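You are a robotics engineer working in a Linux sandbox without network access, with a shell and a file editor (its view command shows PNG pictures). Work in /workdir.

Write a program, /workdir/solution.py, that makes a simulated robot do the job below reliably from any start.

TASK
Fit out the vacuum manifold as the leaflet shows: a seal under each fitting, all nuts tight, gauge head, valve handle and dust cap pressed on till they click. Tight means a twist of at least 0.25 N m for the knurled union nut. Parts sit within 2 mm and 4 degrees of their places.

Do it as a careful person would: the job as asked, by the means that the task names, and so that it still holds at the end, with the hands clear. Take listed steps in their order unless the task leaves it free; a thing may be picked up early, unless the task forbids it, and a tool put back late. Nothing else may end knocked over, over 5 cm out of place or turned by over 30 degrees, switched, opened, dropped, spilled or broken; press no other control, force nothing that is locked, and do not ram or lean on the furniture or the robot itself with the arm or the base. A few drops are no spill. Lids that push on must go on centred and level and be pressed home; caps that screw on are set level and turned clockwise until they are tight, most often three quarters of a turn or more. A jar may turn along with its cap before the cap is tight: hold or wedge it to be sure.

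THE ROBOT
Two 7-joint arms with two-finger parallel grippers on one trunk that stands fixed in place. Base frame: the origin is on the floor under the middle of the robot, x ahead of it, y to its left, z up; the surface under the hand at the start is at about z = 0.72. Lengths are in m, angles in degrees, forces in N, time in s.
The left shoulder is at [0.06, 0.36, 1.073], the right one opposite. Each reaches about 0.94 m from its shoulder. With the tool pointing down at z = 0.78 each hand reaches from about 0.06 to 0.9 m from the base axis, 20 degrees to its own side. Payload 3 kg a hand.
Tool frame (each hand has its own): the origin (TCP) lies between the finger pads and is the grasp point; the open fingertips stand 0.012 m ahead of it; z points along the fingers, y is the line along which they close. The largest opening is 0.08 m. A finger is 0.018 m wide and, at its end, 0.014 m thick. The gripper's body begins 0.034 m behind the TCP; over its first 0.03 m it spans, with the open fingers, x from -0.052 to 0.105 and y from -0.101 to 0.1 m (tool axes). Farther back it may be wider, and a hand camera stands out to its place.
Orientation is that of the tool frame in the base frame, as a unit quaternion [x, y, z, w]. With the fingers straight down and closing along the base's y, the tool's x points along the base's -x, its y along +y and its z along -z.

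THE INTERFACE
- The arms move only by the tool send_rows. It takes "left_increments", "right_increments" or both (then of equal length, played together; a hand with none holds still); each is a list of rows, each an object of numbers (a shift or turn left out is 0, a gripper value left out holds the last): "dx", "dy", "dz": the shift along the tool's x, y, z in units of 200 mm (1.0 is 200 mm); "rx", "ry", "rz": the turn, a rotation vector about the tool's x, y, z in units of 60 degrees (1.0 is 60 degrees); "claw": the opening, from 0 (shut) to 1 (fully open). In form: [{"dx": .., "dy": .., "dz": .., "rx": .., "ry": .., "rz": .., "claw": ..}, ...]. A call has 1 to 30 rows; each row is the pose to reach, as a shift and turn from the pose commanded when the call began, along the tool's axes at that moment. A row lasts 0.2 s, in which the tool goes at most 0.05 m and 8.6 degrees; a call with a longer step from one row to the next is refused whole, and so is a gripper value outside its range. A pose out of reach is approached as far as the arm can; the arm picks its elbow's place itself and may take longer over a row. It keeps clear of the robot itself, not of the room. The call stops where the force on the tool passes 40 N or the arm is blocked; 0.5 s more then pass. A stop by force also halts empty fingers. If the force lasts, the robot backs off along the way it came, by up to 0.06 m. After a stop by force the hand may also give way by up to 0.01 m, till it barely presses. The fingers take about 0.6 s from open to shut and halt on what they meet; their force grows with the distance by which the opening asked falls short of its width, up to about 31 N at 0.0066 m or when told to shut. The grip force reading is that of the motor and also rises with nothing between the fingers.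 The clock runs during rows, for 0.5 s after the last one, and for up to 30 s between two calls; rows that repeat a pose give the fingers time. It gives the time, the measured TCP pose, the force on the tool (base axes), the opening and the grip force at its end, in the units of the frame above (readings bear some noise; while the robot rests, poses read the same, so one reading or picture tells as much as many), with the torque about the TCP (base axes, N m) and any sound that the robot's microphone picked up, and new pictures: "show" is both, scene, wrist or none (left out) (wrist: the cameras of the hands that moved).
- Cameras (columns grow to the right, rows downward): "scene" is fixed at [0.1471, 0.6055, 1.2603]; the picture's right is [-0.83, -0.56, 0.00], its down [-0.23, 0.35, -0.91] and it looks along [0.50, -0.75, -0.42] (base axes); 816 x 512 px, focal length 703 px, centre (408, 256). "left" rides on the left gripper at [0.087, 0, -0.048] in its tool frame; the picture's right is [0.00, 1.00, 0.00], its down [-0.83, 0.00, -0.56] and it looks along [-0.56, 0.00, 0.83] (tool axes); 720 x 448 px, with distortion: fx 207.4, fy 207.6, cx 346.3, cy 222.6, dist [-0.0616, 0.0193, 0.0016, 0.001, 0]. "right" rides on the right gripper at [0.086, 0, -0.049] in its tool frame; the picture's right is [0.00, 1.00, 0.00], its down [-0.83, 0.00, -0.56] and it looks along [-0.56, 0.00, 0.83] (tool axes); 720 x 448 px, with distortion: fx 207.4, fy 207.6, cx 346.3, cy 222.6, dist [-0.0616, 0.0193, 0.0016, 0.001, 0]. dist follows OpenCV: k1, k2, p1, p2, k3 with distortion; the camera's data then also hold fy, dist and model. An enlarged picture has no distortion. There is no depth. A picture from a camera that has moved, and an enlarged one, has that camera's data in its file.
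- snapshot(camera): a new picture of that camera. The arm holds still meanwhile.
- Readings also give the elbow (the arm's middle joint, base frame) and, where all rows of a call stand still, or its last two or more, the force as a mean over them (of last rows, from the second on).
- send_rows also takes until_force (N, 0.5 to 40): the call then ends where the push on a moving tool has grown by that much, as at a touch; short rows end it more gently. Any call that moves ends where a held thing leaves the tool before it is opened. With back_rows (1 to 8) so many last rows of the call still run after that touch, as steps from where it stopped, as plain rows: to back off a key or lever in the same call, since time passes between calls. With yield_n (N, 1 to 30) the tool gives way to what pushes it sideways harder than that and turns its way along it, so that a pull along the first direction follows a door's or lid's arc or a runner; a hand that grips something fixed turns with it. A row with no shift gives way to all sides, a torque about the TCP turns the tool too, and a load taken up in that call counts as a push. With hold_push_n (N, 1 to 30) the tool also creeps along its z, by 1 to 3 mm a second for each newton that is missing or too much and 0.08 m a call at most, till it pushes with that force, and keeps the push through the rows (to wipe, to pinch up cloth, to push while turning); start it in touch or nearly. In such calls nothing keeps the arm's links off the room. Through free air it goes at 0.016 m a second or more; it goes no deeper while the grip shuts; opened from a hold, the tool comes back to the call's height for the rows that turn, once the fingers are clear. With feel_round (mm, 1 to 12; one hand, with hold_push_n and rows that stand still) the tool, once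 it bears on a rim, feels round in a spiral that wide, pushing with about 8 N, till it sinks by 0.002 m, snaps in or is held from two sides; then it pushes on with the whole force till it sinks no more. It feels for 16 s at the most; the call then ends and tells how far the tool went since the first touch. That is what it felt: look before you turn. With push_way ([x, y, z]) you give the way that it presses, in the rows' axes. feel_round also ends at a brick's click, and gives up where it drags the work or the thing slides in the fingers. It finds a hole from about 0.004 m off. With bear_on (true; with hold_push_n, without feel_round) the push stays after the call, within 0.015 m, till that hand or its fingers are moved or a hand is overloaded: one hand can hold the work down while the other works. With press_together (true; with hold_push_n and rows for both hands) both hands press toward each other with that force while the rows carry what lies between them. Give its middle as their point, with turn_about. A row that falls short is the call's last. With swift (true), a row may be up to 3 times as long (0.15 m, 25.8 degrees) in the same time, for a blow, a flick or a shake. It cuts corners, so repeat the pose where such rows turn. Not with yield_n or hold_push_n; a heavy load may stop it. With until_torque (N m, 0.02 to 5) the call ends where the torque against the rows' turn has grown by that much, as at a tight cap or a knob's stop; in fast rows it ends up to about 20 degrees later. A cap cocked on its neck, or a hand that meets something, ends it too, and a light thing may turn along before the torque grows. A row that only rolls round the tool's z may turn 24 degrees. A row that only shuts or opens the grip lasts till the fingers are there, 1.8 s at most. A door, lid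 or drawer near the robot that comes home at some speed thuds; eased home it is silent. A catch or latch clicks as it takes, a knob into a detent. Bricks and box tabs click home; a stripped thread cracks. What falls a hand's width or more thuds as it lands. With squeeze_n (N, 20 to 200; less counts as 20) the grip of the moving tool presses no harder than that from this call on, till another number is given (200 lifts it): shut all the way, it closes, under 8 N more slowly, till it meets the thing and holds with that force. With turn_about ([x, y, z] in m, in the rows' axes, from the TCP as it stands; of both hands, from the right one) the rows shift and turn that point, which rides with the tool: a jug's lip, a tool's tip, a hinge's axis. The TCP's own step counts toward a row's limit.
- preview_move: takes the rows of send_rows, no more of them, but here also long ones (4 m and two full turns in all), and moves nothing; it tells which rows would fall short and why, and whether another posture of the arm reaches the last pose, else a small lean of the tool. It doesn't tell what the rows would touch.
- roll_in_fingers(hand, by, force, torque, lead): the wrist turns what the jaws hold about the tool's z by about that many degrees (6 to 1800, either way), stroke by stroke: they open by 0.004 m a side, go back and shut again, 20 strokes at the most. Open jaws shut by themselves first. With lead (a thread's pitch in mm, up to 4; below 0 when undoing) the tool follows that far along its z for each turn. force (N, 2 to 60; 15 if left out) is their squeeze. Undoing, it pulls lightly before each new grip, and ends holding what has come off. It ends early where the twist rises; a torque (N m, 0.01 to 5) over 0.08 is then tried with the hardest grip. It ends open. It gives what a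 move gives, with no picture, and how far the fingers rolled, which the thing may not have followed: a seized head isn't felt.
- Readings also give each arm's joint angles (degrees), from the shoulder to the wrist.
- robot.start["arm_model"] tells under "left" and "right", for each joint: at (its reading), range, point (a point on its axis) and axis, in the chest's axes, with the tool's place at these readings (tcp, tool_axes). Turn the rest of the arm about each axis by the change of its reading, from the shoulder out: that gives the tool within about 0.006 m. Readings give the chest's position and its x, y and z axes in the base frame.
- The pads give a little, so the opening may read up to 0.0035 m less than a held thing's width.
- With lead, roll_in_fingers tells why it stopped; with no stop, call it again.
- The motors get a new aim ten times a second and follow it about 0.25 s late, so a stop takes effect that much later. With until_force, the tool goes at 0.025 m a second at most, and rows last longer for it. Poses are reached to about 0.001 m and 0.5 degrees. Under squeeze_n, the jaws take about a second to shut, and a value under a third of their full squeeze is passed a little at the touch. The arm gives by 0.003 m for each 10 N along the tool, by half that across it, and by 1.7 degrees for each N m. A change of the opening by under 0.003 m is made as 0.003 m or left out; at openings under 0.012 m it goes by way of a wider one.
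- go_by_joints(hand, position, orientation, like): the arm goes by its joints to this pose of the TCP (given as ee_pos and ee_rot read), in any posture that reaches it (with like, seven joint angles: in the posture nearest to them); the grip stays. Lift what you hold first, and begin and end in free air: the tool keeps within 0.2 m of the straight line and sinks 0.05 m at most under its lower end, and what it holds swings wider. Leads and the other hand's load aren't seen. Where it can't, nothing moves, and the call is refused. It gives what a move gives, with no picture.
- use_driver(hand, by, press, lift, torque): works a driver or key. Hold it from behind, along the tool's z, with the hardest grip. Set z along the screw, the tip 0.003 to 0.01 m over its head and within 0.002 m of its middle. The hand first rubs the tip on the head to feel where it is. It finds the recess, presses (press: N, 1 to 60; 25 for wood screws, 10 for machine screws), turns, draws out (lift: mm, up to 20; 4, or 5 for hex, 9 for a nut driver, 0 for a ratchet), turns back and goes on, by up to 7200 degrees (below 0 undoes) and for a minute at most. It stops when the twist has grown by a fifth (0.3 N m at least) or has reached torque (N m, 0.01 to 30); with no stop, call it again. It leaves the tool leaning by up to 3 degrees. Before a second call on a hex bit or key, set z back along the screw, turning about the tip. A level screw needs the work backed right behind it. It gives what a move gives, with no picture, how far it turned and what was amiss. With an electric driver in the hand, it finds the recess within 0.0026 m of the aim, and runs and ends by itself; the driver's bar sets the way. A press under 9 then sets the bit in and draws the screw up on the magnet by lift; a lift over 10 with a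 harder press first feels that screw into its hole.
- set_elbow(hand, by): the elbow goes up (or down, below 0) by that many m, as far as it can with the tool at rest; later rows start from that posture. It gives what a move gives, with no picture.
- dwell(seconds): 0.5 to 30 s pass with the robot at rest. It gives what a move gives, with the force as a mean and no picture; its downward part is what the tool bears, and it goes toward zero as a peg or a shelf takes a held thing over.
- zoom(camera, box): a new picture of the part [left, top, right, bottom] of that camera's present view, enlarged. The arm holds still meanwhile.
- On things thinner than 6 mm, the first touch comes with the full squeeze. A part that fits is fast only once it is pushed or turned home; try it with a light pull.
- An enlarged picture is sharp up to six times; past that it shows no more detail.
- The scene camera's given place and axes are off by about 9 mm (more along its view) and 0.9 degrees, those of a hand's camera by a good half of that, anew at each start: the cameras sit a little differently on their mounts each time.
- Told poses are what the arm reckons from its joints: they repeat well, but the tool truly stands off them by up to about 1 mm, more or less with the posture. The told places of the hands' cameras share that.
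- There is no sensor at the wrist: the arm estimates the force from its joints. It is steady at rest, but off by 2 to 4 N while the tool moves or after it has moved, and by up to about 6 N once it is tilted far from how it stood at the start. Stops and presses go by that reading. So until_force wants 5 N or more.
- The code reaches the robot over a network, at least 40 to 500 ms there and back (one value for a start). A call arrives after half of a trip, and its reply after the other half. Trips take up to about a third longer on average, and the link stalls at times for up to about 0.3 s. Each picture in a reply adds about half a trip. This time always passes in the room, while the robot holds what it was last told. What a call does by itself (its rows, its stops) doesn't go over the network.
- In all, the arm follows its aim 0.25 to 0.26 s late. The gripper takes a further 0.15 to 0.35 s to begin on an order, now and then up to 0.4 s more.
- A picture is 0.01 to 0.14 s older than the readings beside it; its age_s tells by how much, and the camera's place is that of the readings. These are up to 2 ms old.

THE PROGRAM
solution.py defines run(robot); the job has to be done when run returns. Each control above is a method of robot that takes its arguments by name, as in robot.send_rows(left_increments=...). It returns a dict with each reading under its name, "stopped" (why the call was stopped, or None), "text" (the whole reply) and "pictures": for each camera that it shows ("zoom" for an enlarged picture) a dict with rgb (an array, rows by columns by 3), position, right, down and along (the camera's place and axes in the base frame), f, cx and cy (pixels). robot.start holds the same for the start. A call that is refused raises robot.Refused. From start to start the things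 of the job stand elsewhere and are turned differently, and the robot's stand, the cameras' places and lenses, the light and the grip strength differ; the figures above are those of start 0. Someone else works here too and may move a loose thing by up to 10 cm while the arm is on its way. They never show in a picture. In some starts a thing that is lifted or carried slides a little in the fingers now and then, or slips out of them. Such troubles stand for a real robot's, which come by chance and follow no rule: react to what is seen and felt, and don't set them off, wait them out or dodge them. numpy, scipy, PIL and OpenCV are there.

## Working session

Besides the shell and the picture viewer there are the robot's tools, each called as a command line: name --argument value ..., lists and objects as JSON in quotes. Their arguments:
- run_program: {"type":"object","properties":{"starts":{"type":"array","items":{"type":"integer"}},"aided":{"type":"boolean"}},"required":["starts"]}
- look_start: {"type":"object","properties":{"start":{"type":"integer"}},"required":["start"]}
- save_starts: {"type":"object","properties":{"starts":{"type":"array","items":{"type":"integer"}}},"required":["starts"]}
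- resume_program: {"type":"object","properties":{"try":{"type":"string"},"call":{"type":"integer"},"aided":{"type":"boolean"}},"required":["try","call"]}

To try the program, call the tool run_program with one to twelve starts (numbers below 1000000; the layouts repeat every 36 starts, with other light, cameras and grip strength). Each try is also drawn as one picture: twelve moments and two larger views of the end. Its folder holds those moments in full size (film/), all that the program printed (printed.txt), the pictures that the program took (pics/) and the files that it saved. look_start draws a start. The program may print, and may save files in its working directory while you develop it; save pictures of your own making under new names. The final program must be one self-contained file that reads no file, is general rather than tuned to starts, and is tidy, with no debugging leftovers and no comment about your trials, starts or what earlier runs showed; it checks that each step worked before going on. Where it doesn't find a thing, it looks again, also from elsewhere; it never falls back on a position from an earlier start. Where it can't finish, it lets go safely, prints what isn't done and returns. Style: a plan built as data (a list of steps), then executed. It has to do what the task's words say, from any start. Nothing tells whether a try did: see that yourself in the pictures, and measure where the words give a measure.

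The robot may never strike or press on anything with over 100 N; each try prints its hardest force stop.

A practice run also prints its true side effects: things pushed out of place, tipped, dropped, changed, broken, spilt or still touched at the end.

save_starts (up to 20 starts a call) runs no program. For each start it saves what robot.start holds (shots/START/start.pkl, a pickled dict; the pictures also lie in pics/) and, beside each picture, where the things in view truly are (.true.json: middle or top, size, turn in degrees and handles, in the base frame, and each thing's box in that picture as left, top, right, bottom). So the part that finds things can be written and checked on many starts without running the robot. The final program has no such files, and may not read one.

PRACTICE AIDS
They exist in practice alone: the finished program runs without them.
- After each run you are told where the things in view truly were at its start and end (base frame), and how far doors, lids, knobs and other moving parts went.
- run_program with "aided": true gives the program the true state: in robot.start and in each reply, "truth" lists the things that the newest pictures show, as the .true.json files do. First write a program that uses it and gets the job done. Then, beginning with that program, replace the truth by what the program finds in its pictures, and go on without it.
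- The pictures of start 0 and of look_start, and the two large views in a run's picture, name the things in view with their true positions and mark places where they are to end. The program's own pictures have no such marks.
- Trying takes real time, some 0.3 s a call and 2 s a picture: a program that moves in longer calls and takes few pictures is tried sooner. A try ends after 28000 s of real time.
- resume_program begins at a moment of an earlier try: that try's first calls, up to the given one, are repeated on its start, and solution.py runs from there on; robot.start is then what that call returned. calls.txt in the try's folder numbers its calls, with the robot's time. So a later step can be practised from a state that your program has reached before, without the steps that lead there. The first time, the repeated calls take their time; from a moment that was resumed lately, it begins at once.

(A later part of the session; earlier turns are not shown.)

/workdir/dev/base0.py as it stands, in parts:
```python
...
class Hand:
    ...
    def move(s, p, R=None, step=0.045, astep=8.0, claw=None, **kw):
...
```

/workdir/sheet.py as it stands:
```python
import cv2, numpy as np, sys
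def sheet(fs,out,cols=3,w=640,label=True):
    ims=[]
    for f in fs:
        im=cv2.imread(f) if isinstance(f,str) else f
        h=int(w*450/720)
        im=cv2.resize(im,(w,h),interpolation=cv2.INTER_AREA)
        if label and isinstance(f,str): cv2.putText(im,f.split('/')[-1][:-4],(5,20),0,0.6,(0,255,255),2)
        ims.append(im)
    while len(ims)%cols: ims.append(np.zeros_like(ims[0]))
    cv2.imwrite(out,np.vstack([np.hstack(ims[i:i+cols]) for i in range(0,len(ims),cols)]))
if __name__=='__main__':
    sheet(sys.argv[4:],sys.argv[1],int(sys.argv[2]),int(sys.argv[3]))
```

View /workdir/v/a.png

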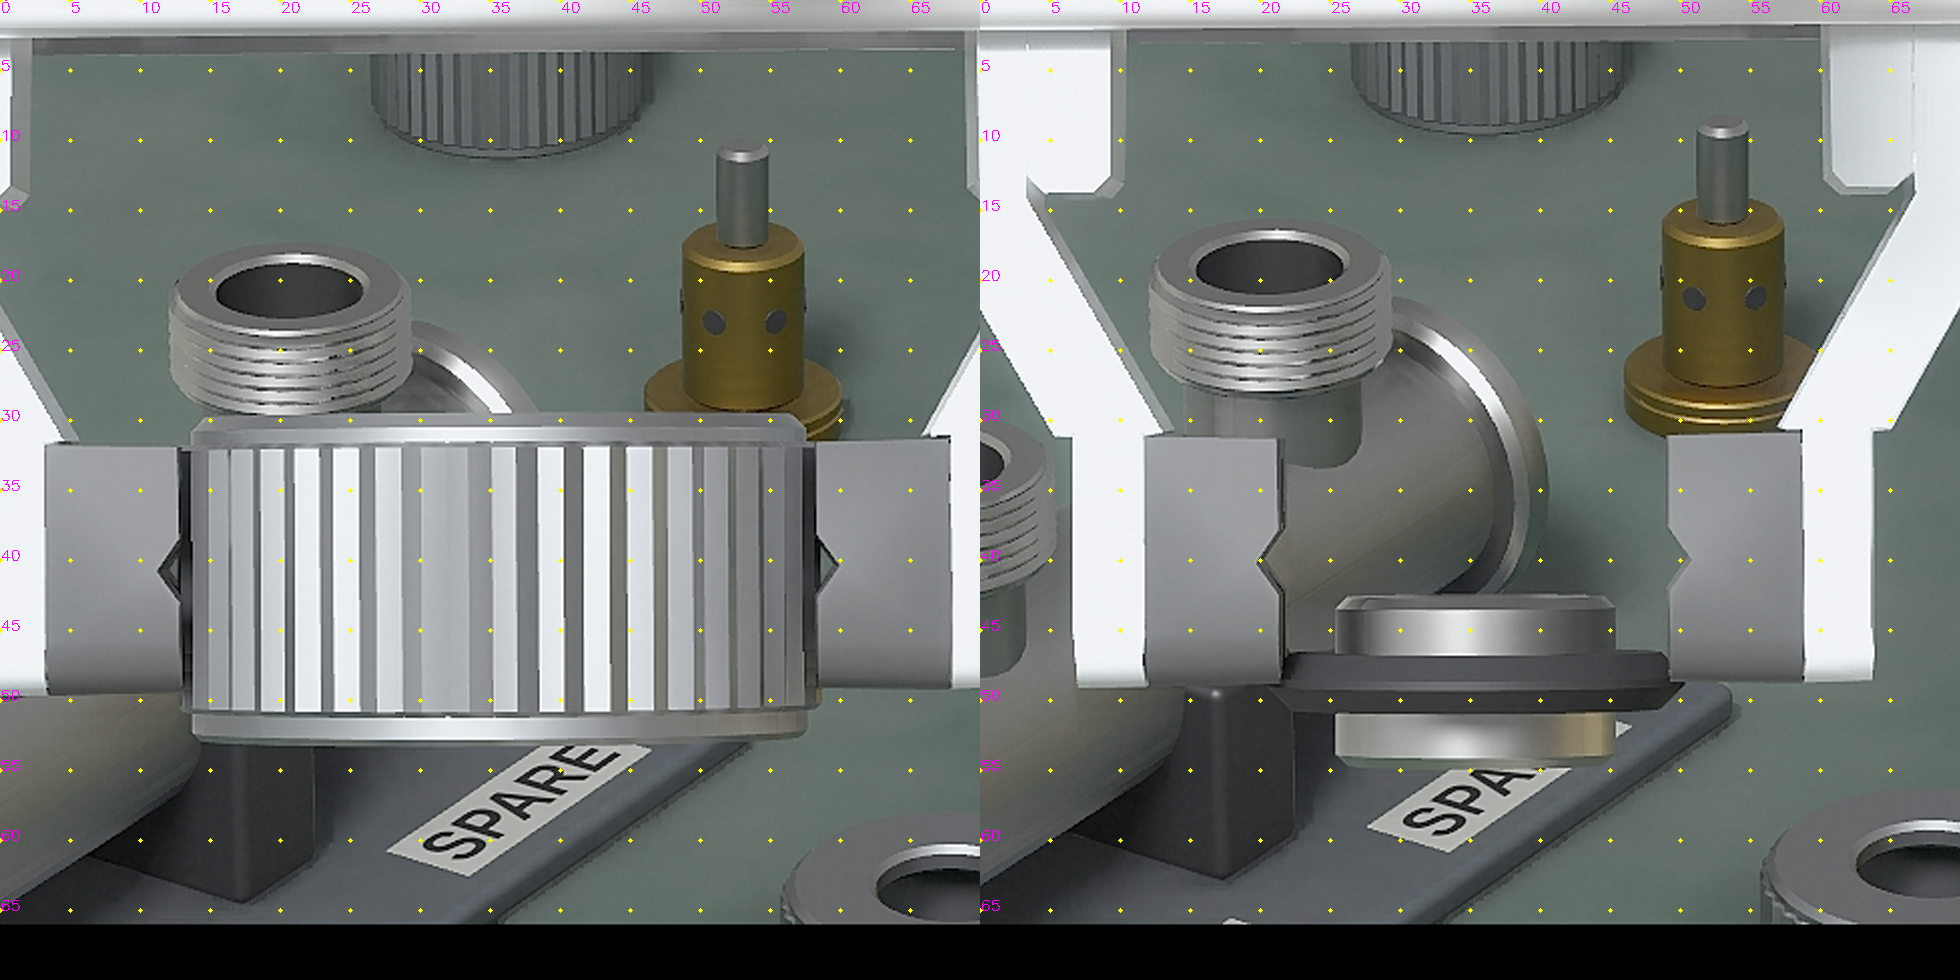

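View /workdir/v/b.png

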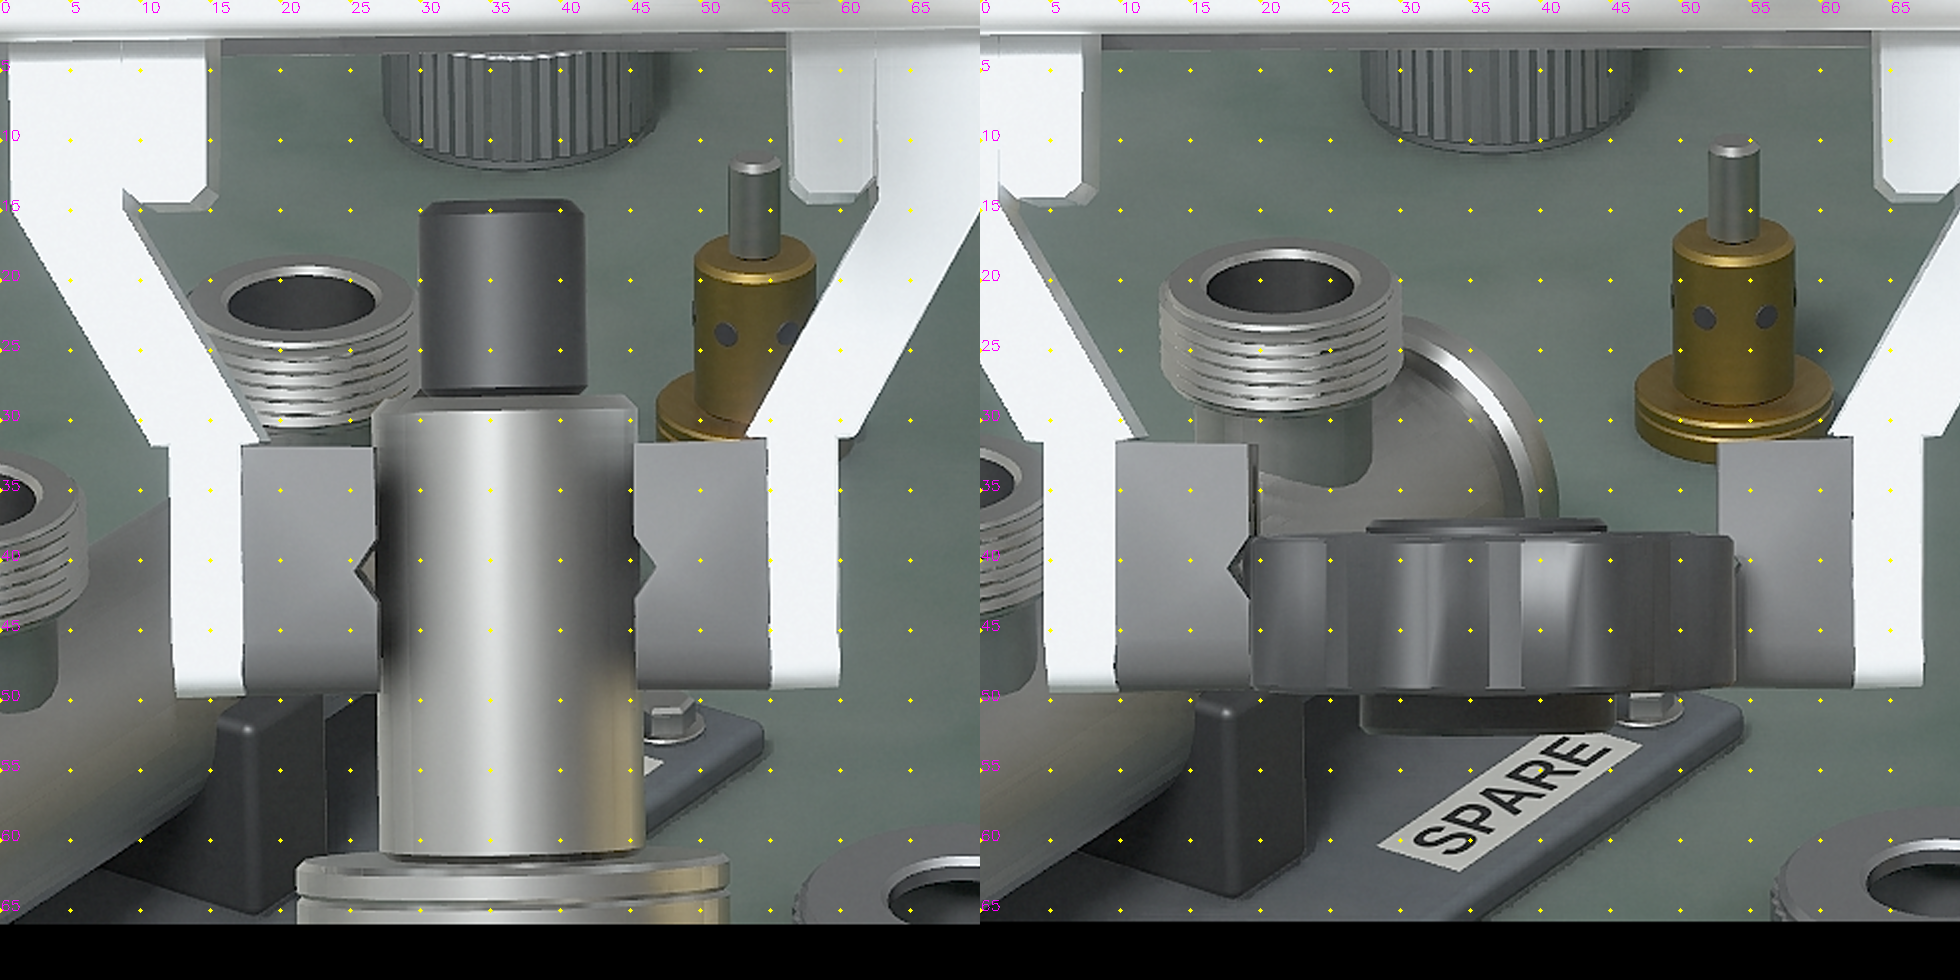

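View /workdir/v/c.png

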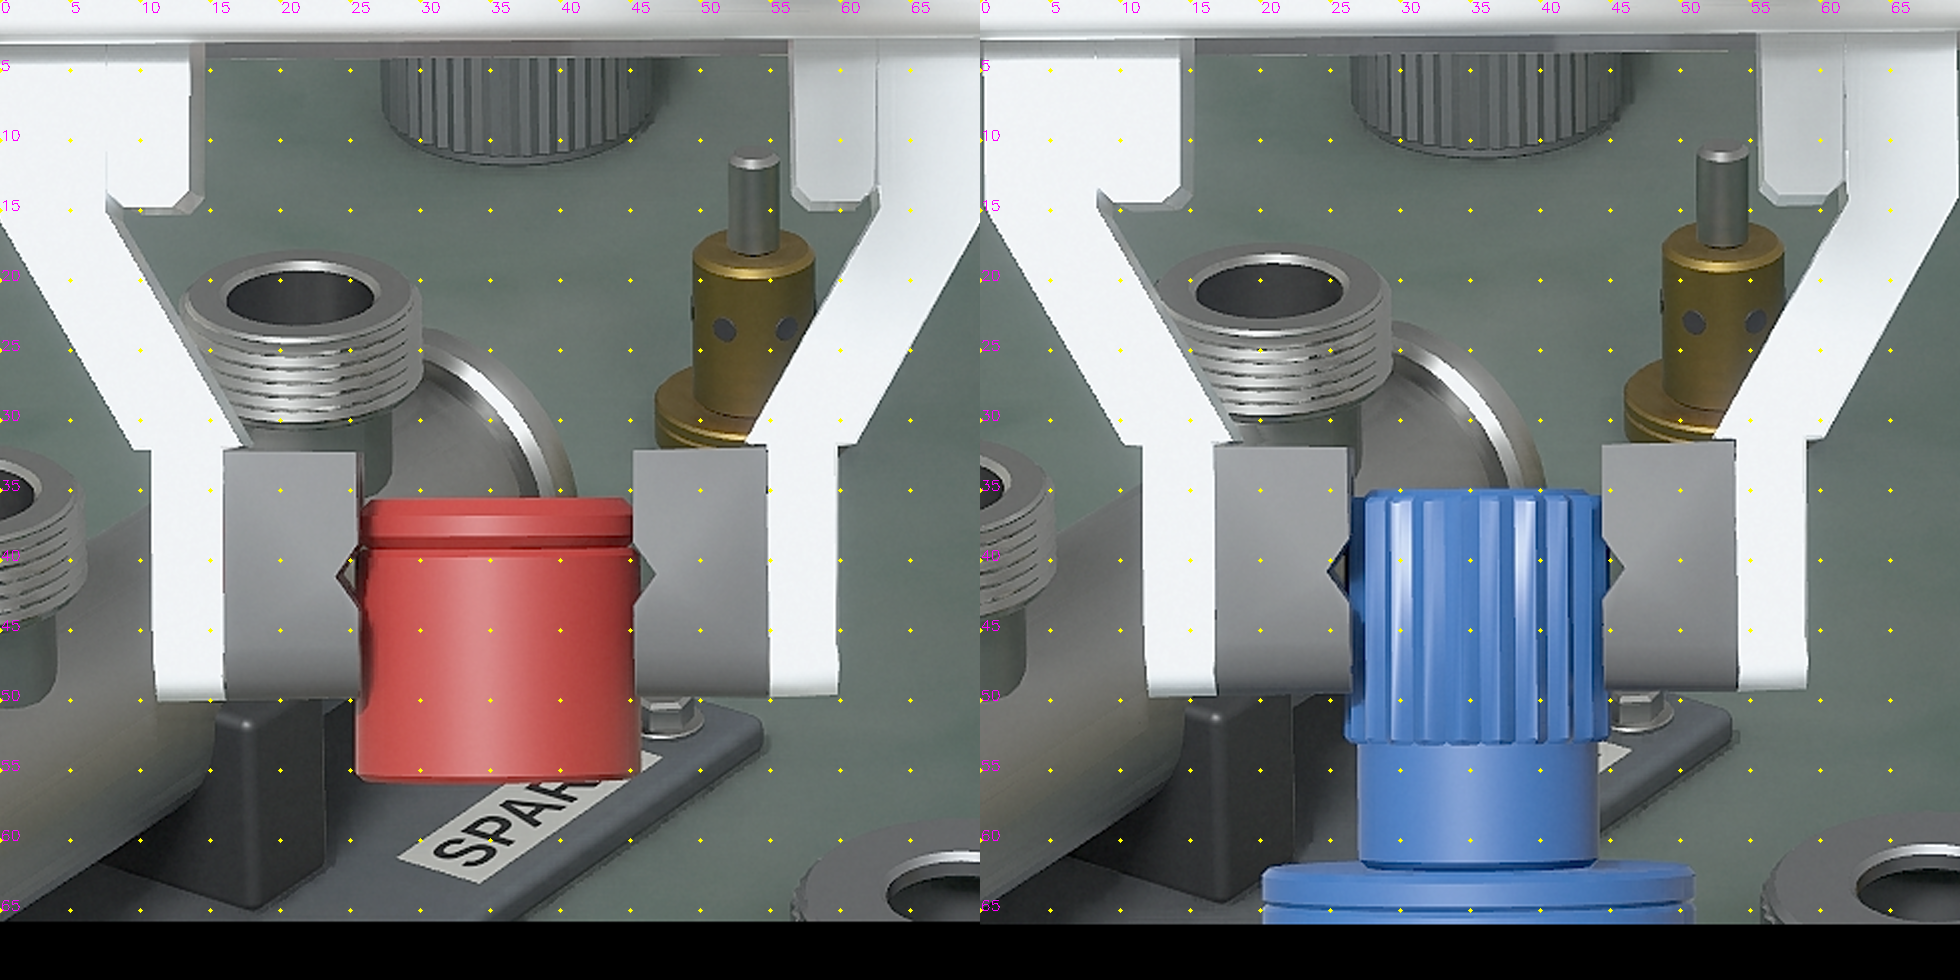

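```bash
cd /workdir && cat > dev/e3.py <<'E'
def run(robot):
    R=Hand(robot,'right'); L=Hand(robot,'left')
    out=[]; truth={}
    def shot(h):
        r=robot.zoom(camera=h.side,box=[186,35,506,235])
        out.append((h.side,r['pictures']['zoom'],{k:v for k,v in r.items() if k not in('pictures','text')}))
    for x in (0.42,0.60,0.76):
        L.move([x,0.12,1.05]); shot(L)
    L.move([0.40,0.35,1.05])
    for x,y in ((0.42,-0.50),(0.60,-0.50),(0.76,-0.50),(0.76,-0.19),(0.60,-0.19),(0.42,-0.19)):
        R.move([x,y,1.05]); shot(R)
    pickle.dump(out,open('survey.pkl','wb'))
E
cat dev/base0.py dev/e3.py > solution.py
```

```text
(no output)
```

run_program --starts '[0,1,2,3,4,5,6,7,8,9,10,11]' --aided true

```text
start 0: the program ran to its end; ended at 26 s after 19 calls; force stops 0; side effects: none; picture: runs/006_start0/film.png
truly, at the start (base frame, m): centring seal middle [0.75, 0.109, 0.726], turned -126.0 degrees; sensor tube middle [0.672, 0.01, 0.747], turned -148.0 degrees; centring seal middle [0.754, 0.24, 0.726], turned -31.0 degrees; brass vent valve middle [0.786, -0.401, 0.744], turned -115.0 degrees; centring seal middle [0.842, 0.157, 0.726], turned -38.0 degrees; copper hose barb middle [0.808, 0.065, 0.747], turned -21.0 degrees; centring seal middle [0.667, -0.057, 0.726], turned 20.0 degrees; blue blanking stub middle [0.657, -0.145, 0.737], turned -22.0 degrees; knurled union nut middle [0.631, 0.084, 0.731], turned 172.0 degrees; knurled union nut middle [0.607, -0.375, 0.731], turned 98.0 degrees; knurled union nut middle [0.891, -0.489, 0.731], turned -152.0 degrees; knurled union nut middle [0.656, -0.251, 0.731], turned 33.0 degrees; green gauge head middle [0.548, -0.238, 0.742], turned 153.0 degrees; black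 valve handle middle [0.596, -0.014, 0.727], turned -157.0 degrees; red dust cap middle [0.462, -0.085, 0.73], turned 134.0 degrees; black grooved roller middle [0.655, 0.302, 0.74], turned -90.0 degrees
truly, at the end (base frame, m): centring seal middle [0.75, 0.109, 0.726], turned -126.0 degrees; sensor tube middle [0.672, 0.01, 0.747], turned -148.0 degrees; centring seal middle [0.754, 0.24, 0.726], turned -31.0 degrees; brass vent valve middle [0.786, -0.401, 0.744], turned -115.0 degrees; centring seal middle [0.842, 0.157, 0.726], turned -38.0 degrees; copper hose barb middle [0.808, 0.065, 0.747], turned -21.0 degrees; centring seal middle [0.667, -0.057, 0.726], turned 20.0 degrees; blue blanking stub middle [0.657, -0.145, 0.737], turned -22.0 degrees; knurled union nut middle [0.631, 0.084, 0.731], turned 172.0 degrees; knurled union nut middle [0.607, -0.375, 0.731], turned 98.0 degrees; knurled union nut middle [0.891, -0.489, 0.731], turned -152.0 degrees; knurled union nut middle [0.656, -0.251, 0.731], turned 33.0 degrees; green gauge head middle [0.548, -0.238, 0.742], turned 153.0 degrees; black valve handle middle [0.596, -0.014, 0.727], turned -157.0 degrees; red dust cap middle [0.462, -0.085, 0.73], turned 134.0 degrees; black grooved roller middle [0.655, 0.358, 0.74], turned -90.0 degrees

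start 1: the program ran to its end; ended at 27 s after 19 calls; force stops 0; side effects: none; picture: runs/006_start1/film.png
truly, at the start (base frame, m): centring seal middle [0.573, 0.058, 0.726], turned -8.0 degrees; sensor tube middle [0.801, 0.231, 0.747], turned -178.0 degrees; centring seal middle [0.584, -0.037, 0.726], turned -81.0 degrees; brass vent valve middle [0.75, -0.09, 0.744], turned -177.0 degrees; centring seal middle [0.613, 0.12, 0.726], turned -118.0 degrees; copper hose barb middle [0.659, 0.179, 0.747], turned -111.0 degrees; centring seal middle [0.505, -0.174, 0.726], turned 77.0 degrees; blue blanking stub middle [0.746, -0.19, 0.737], turned -89.0 degrees; knurled union nut middle [0.717, -0.467, 0.731], turned -61.0 degrees; knurled union nut middle [0.535, -0.467, 0.731], turned -3.0 degrees; knurled union nut middle [0.557, -0.285, 0.731], turned -84.0 degrees; knurled union nut middle [0.589, -0.392, 0.731], turned -41.0 degrees; green gauge head middle [0.681, -0.342, 0.742], turned 82.0 degrees; black valve handle middle [0.833, 0.085, 0.727], turned -153.0 degrees; red dust cap middle [0.574, 0.179, 0.73], turned 27.0 degrees; black grooved roller middle [0.555, 0.302, 0.74], turned -90.0 degrees
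truly, at the end (base frame, m): centring seal middle [0.573, 0.058, 0.726], turned -8.0 degrees; sensor tube middle [0.801, 0.231, 0.747], turned -178.0 degrees; centring seal middle [0.584, -0.037, 0.726], turned -81.0 degrees; brass vent valve middle [0.75, -0.09, 0.744], turned -177.0 degrees; centring seal middle [0.613, 0.12, 0.726], turned -118.0 degrees; copper hose barb middle [0.659, 0.179, 0.747], turned -111.0 degrees; centring seal middle [0.505, -0.174, 0.726], turned 77.0 degrees; blue blanking stub middle [0.746, -0.19, 0.737], turned -89.0 degrees; knurled union nut middle [0.717, -0.467, 0.731], turned -61.0 degrees; knurled union nut middle [0.535, -0.467, 0.731], turned -3.0 degrees; knurled union nut middle [0.557, -0.285, 0.731], turned -84.0 degrees; knurled union nut middle [0.589, -0.392, 0.731], turned -41.0 degrees; green gauge head middle [0.681, -0.342, 0.742], turned 82.0 degrees; black valve handle middle [0.833, 0.085, 0.727], turned -153.0 degrees; red dust cap middle [0.574, 0.179, 0.73], turned 27.0 degrees; black grooved roller middle [0.555, 0.358, 0.74], turned -90.0 degrees

start 2: the program ran to its end; ended at 26 s after 19 calls; force stops 0; side effects: none; picture: runs/006_start2/film.png
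truly, at the start (base frame, m): centring seal middle [0.566, 0.221, 0.726], turned -114.0 degrees; sensor tube middle [0.544, 0.069, 0.747], turned 101.0 degrees; centring seal middle [0.718, 0.221, 0.726], turned -19.0 degrees; brass vent valve middle [0.537, -0.34, 0.744], turned 117.0 degrees; centring seal middle [0.573, -0.102, 0.726], turned 4.0 degrees; copper hose barb middle [0.802, 0.095, 0.747], turned -47.0 degrees; centring seal middle [0.705, 0.159, 0.726], turned 105.0 degrees; blue blanking stub middle [0.608, -0.311, 0.737], turned 145.0 degrees; knurled union nut middle [0.6, -0.025, 0.731], turned -80.0 degrees; knurled union nut middle [0.493, -0.242, 0.731], turned -91.0 degrees; knurled union nut middle [0.442, -0.131, 0.731], turned 176.0 degrees; knurled union nut middle [0.47, -0.382, 0.731], turned -78.0 degrees; green gauge head middle [0.696, -0.453, 0.742], turned -14.0 degrees; black valve handle middle [0.506, -0.081, 0.727], turned -1.0 degrees; red dust cap middle [0.407, 0.098, 0.73], turned 48.0 degrees; black grooved roller middle [0.555, 0.302, 0.74], turned -90.0 degrees
truly, at the end (base frame, m): centring seal middle [0.566, 0.221, 0.726], turned -114.0 degrees; sensor tube middle [0.544, 0.069, 0.747], turned 101.0 degrees; centring seal middle [0.718, 0.221, 0.726], turned -19.0 degrees; brass vent valve middle [0.537, -0.34, 0.744], turned 117.0 degrees; centring seal middle [0.573, -0.102, 0.726], turned 4.0 degrees; copper hose barb middle [0.802, 0.095, 0.747], turned -47.0 degrees; centring seal middle [0.705, 0.159, 0.726], turned 105.0 degrees; blue blanking stub middle [0.608, -0.311, 0.737], turned 145.0 degrees; knurled union nut middle [0.6, -0.025, 0.731], turned -80.0 degrees; knurled union nut middle [0.493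, -0.242, 0.731], turned -91.0 degrees; knurled union nut middle [0.442, -0.131, 0.731], turned 176.0 degrees; knurled union nut middle [0.47, -0.382, 0.731], turned -78.0 degrees; green gauge head middle [0.696, -0.453, 0.742], turned -14.0 degrees; black valve handle middle [0.506, -0.081, 0.727], turned -1.0 degrees; red dust cap middle [0.407, 0.098, 0.73], turned 48.0 degrees; black grooved roller middle [0.555, 0.358, 0.74], turned -90.0 degrees

start 3: the program ran to its end; ended at 19 s after 19 calls; force stops 0; side effects: none; picture: runs/006_start3/film.png
truly, at the start (base frame, m): centring seal middle [0.818, 0.073, 0.726], turned 160.0 degrees; sensor tube middle [0.616, -0.169, 0.747], turned 11.0 degrees; centring seal middle [0.602, -0.241, 0.726], turned 121.0 degrees; brass vent valve middle [0.644, -0.312, 0.744], turned -167.0 degrees; centring seal middle [0.539, 0.094, 0.726], turned -7.0 degrees; copper hose barb middle [0.623, 0.062, 0.747], turned -54.0 degrees; centring seal middle [0.559, -0.424, 0.726], turned 124.0 degrees; blue blanking stub middle [0.682, -0.229, 0.737], turned 54.0 degrees; knurled union nut middle [0.758, -0.521, 0.731], turned 70.0 degrees; knurled union nut middle [0.644, -0.404, 0.731], turned 79.0 degrees; knurled union nut middle [0.591, -0.511, 0.731], turned 17.0 degrees; knurled union nut middle [0.886, -0.572, 0.731], turned 127.0 degrees; green gauge head middle [0.656, -0.577, 0.742], turned 1.0 degrees; black valve handle middle [0.567, -0.014, 0.727], turned 62.0 degrees; red dust cap middle [0.707, 0.148, 0.73], turned 162.0 degrees; black grooved roller middle [0.655, 0.202, 0.74], turned -90.0 degrees
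truly, at the end (base frame, m): centring seal middle [0.818, 0.073, 0.726], turned 160.0 degrees; sensor tube middle [0.616, -0.169, 0.747], turned 11.0 degrees; centring seal middle [0.602, -0.241, 0.726], turned 121.0 degrees; brass vent valve middle [0.644, -0.312, 0.744], turned -167.0 degrees; centring seal middle [0.539, 0.094, 0.726], turned -7.0 degrees; copper hose barb middle [0.623, 0.062, 0.747], turned -54.0 degrees; centring seal middle [0.559, -0.424, 0.726], turned 124.0 degrees; blue blanking stub middle [0.682, -0.229, 0.737], turned 54.0 degrees; knurled union nut middle [0.758, -0.521, 0.731], turned 70.0 degrees; knurled union nut middle [0.644, -0.404, 0.731], turned 79.0 degrees; knurled union nut middle [0.591, -0.511, 0.731], turned 17.0 degrees; knurled union nut middle [0.886, -0.572, 0.731], turned 127.0 degrees; green gauge head middle [0.656, -0.577, 0.742], turned 1.0 degrees; black valve handle middle [0.567, -0.014, 0.727], turned 62.0 degrees; red dust cap middle [0.707, 0.148, 0.73], turned 162.0 degrees; black grooved roller middle [0.655, 0.37, 0.74], turned -90.0 degrees

start 4: the program ran to its end; ended at 19 s after 19 calls; force stops 0; side effects: none; picture: runs/006_start4/film.png
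truly, at the start (base frame, m): centring seal middle [0.584, 0.034, 0.726], turned -148.0 degrees; sensor tube middle [0.657, 0.049, 0.747], turned 68.0 degrees; centring seal middle [0.619, -0.175, 0.726], turned -131.0 degrees; brass vent valve middle [0.524, -0.255, 0.744], turned 7.0 degrees; centring seal middle [0.68, -0.097, 0.726], turned 168.0 degrees; copper hose barb middle [0.729, 0.211, 0.747], turned -149.0 degrees; centring seal middle [0.756, 0.107, 0.726], turned -55.0 degrees; blue blanking stub middle [0.782, -0.392, 0.737], turned -148.0 degrees; knurled union nut middle [0.651, -0.018, 0.731], turned 19.0 degrees; knurled union nut middle [0.669, -0.407, 0.731], turned 178.0 degrees; knurled union nut middle [0.538, -0.052, 0.731], turned 2.0 degrees; knurled union nut middle [0.485, -0.43, 0.731], turned -143.0 degrees; green gauge head middle [0.877, -0.437, 0.742], turned 164.0 degrees; black valve handle middle [0.683, -0.247, 0.727], turned -75.0 degrees; red dust cap middle [0.576, 0.095, 0.73], turned 24.0 degrees
truly, at the end (base frame, m): centring seal middle [0.584, 0.034, 0.726], turned -148.0 degrees; sensor tube middle [0.657, 0.049, 0.747], turned 68.0 degrees; centring seal middle [0.619, -0.175, 0.726], turned -131.0 degrees; brass vent valve middle [0.524, -0.255, 0.744], turned 7.0 degrees; centring seal middle [0.68, -0.097, 0.726], turned 168.0 degrees; copper hose barb middle [0.729, 0.211, 0.747], turned -149.0 degrees; centring seal middle [0.756, 0.107, 0.726], turned -55.0 degrees; blue blanking stub middle [0.782, -0.392, 0.737], turned -148.0 degrees; knurled union nut middle [0.651, -0.018, 0.731], turned 19.0 degrees; knurled union nut middle [0.669, -0.407, 0.731], turned 178.0 degrees; knurled union nut middle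 [0.538, -0.052, 0.731], turned 2.0 degrees; knurled union nut middle [0.485, -0.43, 0.731], turned -143.0 degrees; green gauge head middle [0.877, -0.437, 0.742], turned 164.0 degrees; black valve handle middle [0.683, -0.247, 0.727], turned -75.0 degrees; red dust cap middle [0.576, 0.095, 0.73], turned 24.0 degrees; black grooved roller middle [0.655, 0.358, 0.74], turned -90.0 degrees

start 5: the program ran to its end; ended at 22 s after 19 calls; force stops 0; side effects: none; picture: runs/006_start5/film.png
truly, at the start (base frame, m): centring seal middle [0.648, 0.144, 0.726], turned 135.0 degrees; sensor tube middle [0.488, -0.211, 0.747], turned -28.0 degrees; centring seal middle [0.582, 0.12, 0.726], turned -95.0 degrees; brass vent valve middle [0.547, -0.228, 0.744], turned 36.0 degrees; centring seal middle [0.578, 0.064, 0.726], turned 102.0 degrees; copper hose barb middle [0.601, -0.144, 0.747], turned 163.0 degrees; centring seal middle [0.758, 0.174, 0.726], turned -90.0 degrees; blue blanking stub middle [0.511, -0.143, 0.737], turned -175.0 degrees; knurled union nut middle [0.359, -0.098, 0.731], turned -67.0 degrees; knurled union nut middle [0.599, -0.394, 0.731], turned 20.0 degrees; knurled union nut middle [0.42, -0.209, 0.731], turned -12.0 degrees; knurled union nut middle [0.436, -0.503, 0.731], turned 73.0 degrees; green gauge head middle [0.761, -0.467, 0.742], turned -62.0 degrees; black valve handle middle [0.666, 0.064, 0.727], turned 5.0 degrees; red dust cap middle [0.554, -0.044, 0.73], turned 107.0 degrees; black grooved roller middle [0.555, 0.302, 0.74], turned -90.0 degrees
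truly, at the end (base frame, m): centring seal middle [0.648, 0.144, 0.726], turned 135.0 degrees; sensor tube middle [0.488, -0.211, 0.747], turned -28.0 degrees; centring seal middle [0.582, 0.12, 0.726], turned -95.0 degrees; brass vent valve middle [0.547, -0.228, 0.744], turned 36.0 degrees; centring seal middle [0.578, 0.064, 0.726], turned 102.0 degrees; copper hose barb middle [0.601, -0.144, 0.747], turned 163.0 degrees; centring seal middle [0.758, 0.174, 0.726], turned -90.0 degrees; blue blanking stub middle [0.511, -0.143, 0.737], turned -175.0 degrees; knurled union nut middle [0.359, -0.098, 0.731], turned -67.0 degrees; knurled union nut middle [0.599, -0.394, 0.731], turned 20.0 degrees; knurled union nut middle [0.42, -0.209, 0.731], turned -12.0 degrees; knurled union nut middle [0.436, -0.503, 0.731], turned 73.0 degrees; green gauge head middle [0.761, -0.467, 0.742], turned -62.0 degrees; black valve handle middle [0.666, 0.064, 0.727], turned 5.0 degrees; red dust cap middle [0.554, -0.044, 0.73], turned 107.0 degrees; black grooved roller middle [0.555, 0.358, 0.74], turned -90.0 degrees

start 6: the program ran to its end; ended at 21 s after 19 calls; force stops 0; side effects: none; picture: runs/006_start6/film.png
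truly, at the start (base frame, m): centring seal middle [0.479, 0.155, 0.726], turned 89.0 degrees; sensor tube middle [0.583, 0.049, 0.747], turned 18.0 degrees; centring seal middle [0.609, -0.226, 0.726], turned -112.0 degrees; brass vent valve middle [0.535, -0.11, 0.744], turned 136.0 degrees; centring seal middle [0.543, -0.01, 0.726], turned -118.0 degrees; copper hose barb middle [0.731, -0.089, 0.747], turned -135.0 degrees; centring seal middle [0.678, 0.062, 0.726], turned 113.0 degrees; blue blanking stub middle [0.506, -0.532, 0.737], turned -173.0 degrees; knurled union nut middle [0.413, -0.135, 0.731], turned 10.0 degrees; knurled union nut middle [0.723, -0.349, 0.731], turned 90.0 degrees; knurled union nut middle [0.619, -0.381, 0.731], turned 146.0 degrees; knurled union nut middle [0.49, -0.291, 0.731], turned 174.0 degrees; green gauge head middle [0.546, -0.361, 0.742], turned -6.0 degrees; black valve handle middle [0.386, 0.124, 0.727], turned 150.0 degrees; red dust cap middle [0.593, -0.125, 0.73], turned -15.0 degrees; black grooved roller middle [0.555, 0.302, 0.74], turned -90.0 degrees
truly, at the end (base frame, m): centring seal middle [0.479, 0.155, 0.726], turned 89.0 degrees; sensor tube middle [0.583, 0.049, 0.747], turned 18.0 degrees; centring seal middle [0.609, -0.226, 0.726], turned -112.0 degrees; brass vent valve middle [0.535, -0.11, 0.744], turned 136.0 degrees; centring seal middle [0.543, -0.01, 0.726], turned -118.0 degrees; copper hose barb middle [0.731, -0.089, 0.747], turned -135.0 degrees; centring seal middle [0.678, 0.062, 0.726], turned 113.0 degrees; blue blanking stub middle [0.506, -0.532, 0.737], turned -173.0 degrees; knurled union nut middle [0.413, -0.135, 0.731], turned 10.0 degrees; knurled union nut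 middle [0.723, -0.349, 0.731], turned 90.0 degrees; knurled union nut middle [0.619, -0.381, 0.731], turned 146.0 degrees; knurled union nut middle [0.49, -0.291, 0.731], turned 174.0 degrees; green gauge head middle [0.546, -0.361, 0.742], turned -6.0 degrees; black valve handle middle [0.386, 0.124, 0.727], turned 150.0 degrees; red dust cap middle [0.593, -0.125, 0.73], turned -15.0 degrees; black grooved roller middle [0.555, 0.358, 0.74], turned -90.0 degrees

start 7: the program ran to its end; ended at 18 s after 19 calls; force stops 0; side effects: none; picture: runs/006_start7/film.png
truly, at the start (base frame, m): centring seal middle [0.837, 0.21, 0.726], turned 157.0 degrees; sensor tube middle [0.595, -0.047, 0.747], turned 167.0 degrees; centring seal middle [0.521, -0.259, 0.726], turned 23.0 degrees; brass vent valve middle [0.68, -0.372, 0.744], turned -108.0 degrees; centring seal middle [0.514, -0.113, 0.726], turned 30.0 degrees; copper hose barb middle [0.682, 0.162, 0.747], turned -73.0 degrees; centring seal middle [0.649, 0.067, 0.726], turned 41.0 degrees; blue blanking stub middle [0.789, -0.491, 0.737], turned 173.0 degrees; knurled union nut middle [0.637, -0.236, 0.731], turned -123.0 degrees; knurled union nut middle [0.502, -0.4, 0.731], turned -111.0 degrees; knurled union nut middle [0.781, -0.364, 0.731], turned -156.0 degrees; knurled union nut middle [0.589, -0.413, 0.731], turned 145.0 degrees; green gauge head middle [0.618, -0.522, 0.742], turned 30.0 degrees; black valve handle middle [0.558, 0.138, 0.727], turned 148.0 degrees; red dust cap middle [0.777, 0.116, 0.73], turned 84.0 degrees
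truly, at the end (base frame, m): centring seal middle [0.837, 0.21, 0.726], turned 157.0 degrees; sensor tube middle [0.595, -0.047, 0.747], turned 167.0 degrees; centring seal middle [0.521, -0.259, 0.726], turned 23.0 degrees; brass vent valve middle [0.68, -0.372, 0.744], turned -108.0 degrees; centring seal middle [0.514, -0.113, 0.726], turned 30.0 degrees; copper hose barb middle [0.682, 0.162, 0.747], turned -73.0 degrees; centring seal middle [0.649, 0.067, 0.726], turned 41.0 degrees; blue blanking stub middle [0.789, -0.491, 0.737], turned 173.0 degrees; knurled union nut middle [0.637, -0.236, 0.731], turned -123.0 degrees; knurled union nut middle [0.502, -0.4, 0.731], turned -111.0 degrees; knurled union nut middle [0.781, -0.364, 0.731], turned -156.0 degrees; knurled union nut middle [0.589, -0.413, 0.731], turned 145.0 degrees; green gauge head middle [0.618, -0.522, 0.742], turned 30.0 degrees; black valve handle middle [0.558, 0.138, 0.727], turned 148.0 degrees; red dust cap middle [0.777, 0.116, 0.73], turned 84.0 degrees; black grooved roller middle [0.605, 0.358, 0.74], turned -90.0 degrees

start 8: the program ran to its end; ended at 18 s after 19 calls; force stops 0; side effects: none; picture: runs/006_start8/film.png
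truly, at the start (base frame, m): centring seal middle [0.828, 0.234, 0.726], turned 107.0 degrees; sensor tube middle [0.677, -0.18, 0.747], turned -7.0 degrees; centring seal middle [0.6, -0.292, 0.726], turned 76.0 degrees; brass vent valve middle [0.743, -0.528, 0.744], turned 55.0 degrees; centring seal middle [0.896, -0.11, 0.726], turned 169.0 degrees; copper hose barb middle [0.7, 0.184, 0.747], turned 1.0 degrees; centring seal middle [0.735, -0.218, 0.726], turned 98.0 degrees; blue blanking stub middle [0.511, -0.396, 0.737], turned 85.0 degrees; knurled union nut middle [0.728, -0.049, 0.731], turned -81.0 degrees; knurled union nut middle [0.766, -0.405, 0.731], turned -7.0 degrees; knurled union nut middle [0.689, -0.405, 0.731], turned 169.0 degrees; knurled union nut middle [0.839, -0.444, 0.731], turned -16.0 degrees; green gauge head middle [0.695, -0.29, 0.742], turned 103.0 degrees; black valve handle middle [0.645, 0.035, 0.727], turned -48.0 degrees; red dust cap middle [0.692, 0.241, 0.73], turned -45.0 degrees; black grooved roller middle [0.705, 0.302, 0.74], turned -90.0 degrees
truly, at the end (base frame, m): centring seal middle [0.828, 0.234, 0.726], turned 107.0 degrees; sensor tube middle [0.677, -0.18, 0.747], turned -7.0 degrees; centring seal middle [0.6, -0.292, 0.726], turned 76.0 degrees; brass vent valve middle [0.743, -0.528, 0.744], turned 55.0 degrees; centring seal middle [0.896, -0.11, 0.726], turned 169.0 degrees; copper hose barb middle [0.7, 0.184, 0.747], turned 1.0 degrees; centring seal middle [0.735, -0.218, 0.726], turned 98.0 degrees; blue blanking stub middle [0.511, -0.396, 0.737], turned 85.0 degrees; knurled union nut middle [0.728, -0.049, 0.731], turned -81.0 degrees; knurled union nut middle [0.766, -0.405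, 0.731], turned -7.0 degrees; knurled union nut middle [0.689, -0.405, 0.731], turned 169.0 degrees; knurled union nut middle [0.839, -0.444, 0.731], turned -16.0 degrees; green gauge head middle [0.695, -0.29, 0.742], turned 103.0 degrees; black valve handle middle [0.645, 0.035, 0.727], turned -48.0 degrees; red dust cap middle [0.692, 0.241, 0.73], turned -45.0 degrees; black grooved roller middle [0.705, 0.358, 0.74], turned -90.0 degrees

start 9: the program ran to its end; ended at 20 s after 19 calls; force stops 0; side effects: none; picture: runs/006_start9/film.png
truly, at the start (base frame, m): centring seal middle [0.581, 0.046, 0.726], turned -133.0 degrees; sensor tube middle [0.443, 0.006, 0.747], turned -87.0 degrees; centring seal middle [0.588, -0.243, 0.726], turned -1.0 degrees; brass vent valve middle [0.682, -0.467, 0.744], turned -78.0 degrees; centring seal middle [0.788, 0.229, 0.726], turned -33.0 degrees; copper hose barb middle [0.762, -0.059, 0.747], turned -86.0 degrees; centring seal middle [0.585, 0.153, 0.726], turned 0.0 degrees; blue blanking stub middle [0.532, -0.335, 0.737], turned 153.0 degrees; knurled union nut middle [0.442, -0.161, 0.731], turned -98.0 degrees; knurled union nut middle [0.597, -0.363, 0.731], turned 3.0 degrees; knurled union nut middle [0.562, -0.516, 0.731], turned 145.0 degrees; knurled union nut middle [0.466, -0.523, 0.731], turned 77.0 degrees; green gauge head middle [0.775, -0.285, 0.742], turned 176.0 degrees; black valve handle middle [0.747, 0.118, 0.727], turned -82.0 degrees; red dust cap middle [0.562, -0.006, 0.73], turned -179.0 degrees; black grooved roller middle [0.555, 0.302, 0.74], turned -90.0 degrees
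truly, at the end (base frame, m): centring seal middle [0.581, 0.046, 0.726], turned -133.0 degrees; sensor tube middle [0.443, 0.006, 0.747], turned -87.0 degrees; centring seal middle [0.588, -0.243, 0.726], turned -1.0 degrees; brass vent valve middle [0.682, -0.467, 0.744], turned -78.0 degrees; centring seal middle [0.788, 0.229, 0.726], turned -33.0 degrees; copper hose barb middle [0.762, -0.059, 0.747], turned -86.0 degrees; centring seal middle [0.585, 0.153, 0.726], turned 0.0 degrees; blue blanking stub middle [0.532, -0.335, 0.737], turned 153.0 degrees; knurled union nut middle [0.442, -0.161, 0.731], turned -98.0 degrees; knurled union nut middle [0.597, -0.363, 0.731], turned 3.0 degrees; knurled union nut middle [0.562, -0.516, 0.731], turned 145.0 degrees; knurled union nut middle [0.466, -0.523, 0.731], turned 77.0 degrees; green gauge head middle [0.775, -0.285, 0.742], turned 176.0 degrees; black valve handle middle [0.747, 0.118, 0.727], turned -82.0 degrees; red dust cap middle [0.562, -0.006, 0.73], turned -179.0 degrees; black grooved roller middle [0.555, 0.358, 0.74], turned -90.0 degrees

start 10: the program ran to its end; ended at 26 s after 19 calls; force stops 0; side effects: none; picture: runs/006_start10/film.png
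truly, at the start (base frame, m): centring seal middle [0.715, 0.094, 0.726], turned -122.0 degrees; sensor tube middle [0.669, 0.153, 0.747], turned -174.0 degrees; centring seal middle [0.616, 0.089, 0.726], turned 105.0 degrees; brass vent valve middle [0.581, -0.215, 0.744], turned -96.0 degrees; centring seal middle [0.551, 0.074, 0.726], turned -4.0 degrees; copper hose barb middle [0.545, -0.031, 0.747], turned 6.0 degrees; centring seal middle [0.558, 0.176, 0.726], turned -177.0 degrees; blue blanking stub middle [0.78, -0.488, 0.737], turned 91.0 degrees; knurled union nut middle [0.408, -0.049, 0.731], turned -79.0 degrees; knurled union nut middle [0.431, -0.208, 0.731], turned 84.0 degrees; knurled union nut middle [0.601, -0.473, 0.731], turned 163.0 degrees; knurled union nut middle [0.533, -0.378, 0.731], turned -37.0 degrees; green gauge head middle [0.479, -0.082, 0.742], turned -6.0 degrees; black valve handle middle [0.735, 0.189, 0.727], turned 119.0 degrees; red dust cap middle [0.534, -0.093, 0.73], turned 99.0 degrees; black grooved roller middle [0.555, 0.302, 0.74], turned -90.0 degrees
truly, at the end (base frame, m): centring seal middle [0.715, 0.094, 0.726], turned -122.0 degrees; sensor tube middle [0.669, 0.153, 0.747], turned -174.0 degrees; centring seal middle [0.616, 0.089, 0.726], turned 105.0 degrees; brass vent valve middle [0.581, -0.215, 0.744], turned -96.0 degrees; centring seal middle [0.551, 0.074, 0.726], turned -4.0 degrees; copper hose barb middle [0.545, -0.031, 0.747], turned 6.0 degrees; centring seal middle [0.558, 0.176, 0.726], turned -177.0 degrees; blue blanking stub middle [0.78, -0.488, 0.737], turned 91.0 degrees; knurled union nut middle [0.408, -0.049, 0.731], turned -79.0 degrees; knurled union nut middle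 [0.431, -0.208, 0.731], turned 84.0 degrees; knurled union nut middle [0.601, -0.473, 0.731], turned 163.0 degrees; knurled union nut middle [0.533, -0.378, 0.731], turned -37.0 degrees; green gauge head middle [0.479, -0.082, 0.742], turned -6.0 degrees; black valve handle middle [0.735, 0.189, 0.727], turned 119.0 degrees; red dust cap middle [0.534, -0.093, 0.73], turned 99.0 degrees; black grooved roller middle [0.555, 0.358, 0.74], turned -90.0 degrees

start 11: the program ran to its end; ended at 21 s after 19 calls; force stops 0; side effects: none; picture: runs/006_start11/film.png
truly, at the start (base frame, m): centring seal middle [0.859, 0.034, 0.726], turned 93.0 degrees; sensor tube middle [0.632, -0.013, 0.747], turned -133.0 degrees; centring seal middle [0.492, -0.093, 0.726], turned 163.0 degrees; brass vent valve middle [0.694, -0.504, 0.744], turned -87.0 degrees; centring seal middle [0.767, 0.137, 0.726], turned -63.0 degrees; copper hose barb middle [0.476, 0.143, 0.747], turned 85.0 degrees; centring seal middle [0.737, -0.336, 0.726], turned -23.0 degrees; blue blanking stub middle [0.555, -0.334, 0.737], turned -31.0 degrees; knurled union nut middle [0.483, -0.262, 0.731], turned 127.0 degrees; knurled union nut middle [0.425, -0.413, 0.731], turned 111.0 degrees; knurled union nut middle [0.826, -0.509, 0.731], turned -26.0 degrees; knurled union nut middle [0.532, -0.446, 0.731], turned 126.0 degrees; green gauge head middle [0.666, -0.592, 0.742], turned 56.0 degrees; black valve handle middle [0.746, -0.025, 0.727], turned -87.0 degrees; red dust cap middle [0.368, -0.028, 0.73], turned -166.0 degrees; black grooved roller middle [0.555, 0.202, 0.74], turned -90.0 degrees
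truly, at the end (base frame, m): centring seal middle [0.859, 0.034, 0.726], turned 93.0 degrees; sensor tube middle [0.632, -0.013, 0.747], turned -133.0 degrees; centring seal middle [0.492, -0.093, 0.726], turned 163.0 degrees; brass vent valve middle [0.694, -0.504, 0.744], turned -87.0 degrees; centring seal middle [0.767, 0.137, 0.726], turned -63.0 degrees; copper hose barb middle [0.476, 0.143, 0.747], turned 85.0 degrees; centring seal middle [0.737, -0.336, 0.726], turned -23.0 degrees; blue blanking stub middle [0.555, -0.334, 0.737], turned -31.0 degrees; knurled union nut middle [0.483, -0.262, 0.731], turned 127.0 degrees; knurled union nut middle [0.425, -0.413, 0.731], turned 111.0 degrees; knurled union nut middle [0.826, -0.509, 0.731], turned -26.0 degrees; knurled union nut middle [0.532, -0.446, 0.731], turned 126.0 degrees; green gauge head middle [0.666, -0.592, 0.742], turned 56.0 degrees; black valve handle middle [0.746, -0.025, 0.727], turned -87.0 degrees; red dust cap middle [0.368, -0.028, 0.73], turned -166.0 degrees; black grooved roller middle [0.555, 0.37, 0.74], turned -90.0 degrees
```

```bash
cd /workdir; ls runs; ls -la --time-style=full-iso runs/*start1 runs/*start2; python3 sheet.py v/a.png 3 640 $(ls runs/*_start1/pics/*zoom.png)
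```

```text
003_start7
004_start0
005_start0
006_start0
006_start1
006_start10
006_start11
006_start2
006_start3
006_start4
006_start5
006_start6
006_start7
006_start8
006_start9
runs/006_start1:
total 9808
drwxr-xr-x  4 agent agent    4096 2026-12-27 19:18:42.947437690 +0000 .
drwxr-xr-x 17 agent agent    4096 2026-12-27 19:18:13.763436624 +0000 ..
-rw-r--r--  1 agent agent     320 1970-01-01 00:00:00.000000000 +0000 calls.txt
drwxr-xr-x  2 agent agent    4096 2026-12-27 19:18:42.935437690 +0000 film
-rw-r--r--  1 agent agent 1242750 1970-01-01 00:00:00.000000000 +0000 film.png
drwxr-xr-x  2 agent agent    4096 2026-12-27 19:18:37.596847589 +0000 pics
-rw-r--r--  1 agent agent       0 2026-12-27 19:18:09.213958111 +0000 printed.txt
-rw-r--r--  1 agent agent    3374 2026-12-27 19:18:08.709427951 +0000 solution.py
-rw-r--r--  1 agent agent 8773015 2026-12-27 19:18:37.615437495 +0000 survey.pkl

runs/006_start2:
total 9764
drwxr-xr-x  4 agent agent    4096 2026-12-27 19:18:00.111436125 +0000 .
drwxr-xr-x 17 agent agent    4096 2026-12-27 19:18:13.763436624 +0000 ..
-rw-r--r--  1 agent agent     320 1970-01-01 00:00:00.000000000 +0000 calls.txt
drwxr-xr-x  2 agent agent    4096 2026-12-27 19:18:00.099436124 +0000 film
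-rw-r--r--  1 agent agent 1197854 1970-01-01 00:00:00.000000000 +0000 film.png
drwxr-xr-x  2 agent agent    4096 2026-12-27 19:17:53.462936300 +0000 pics
-rw-r--r--  1 agent agent       0 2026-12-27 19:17:23.266713510 +0000 printed.txt
-rw-r--r--  1 agent agent    3374 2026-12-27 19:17:22.739434759 +0000 solution.py
-rw-r--r--  1 agent agent 8773015 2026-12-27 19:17:53.487435882 +0000 survey.pkl
```

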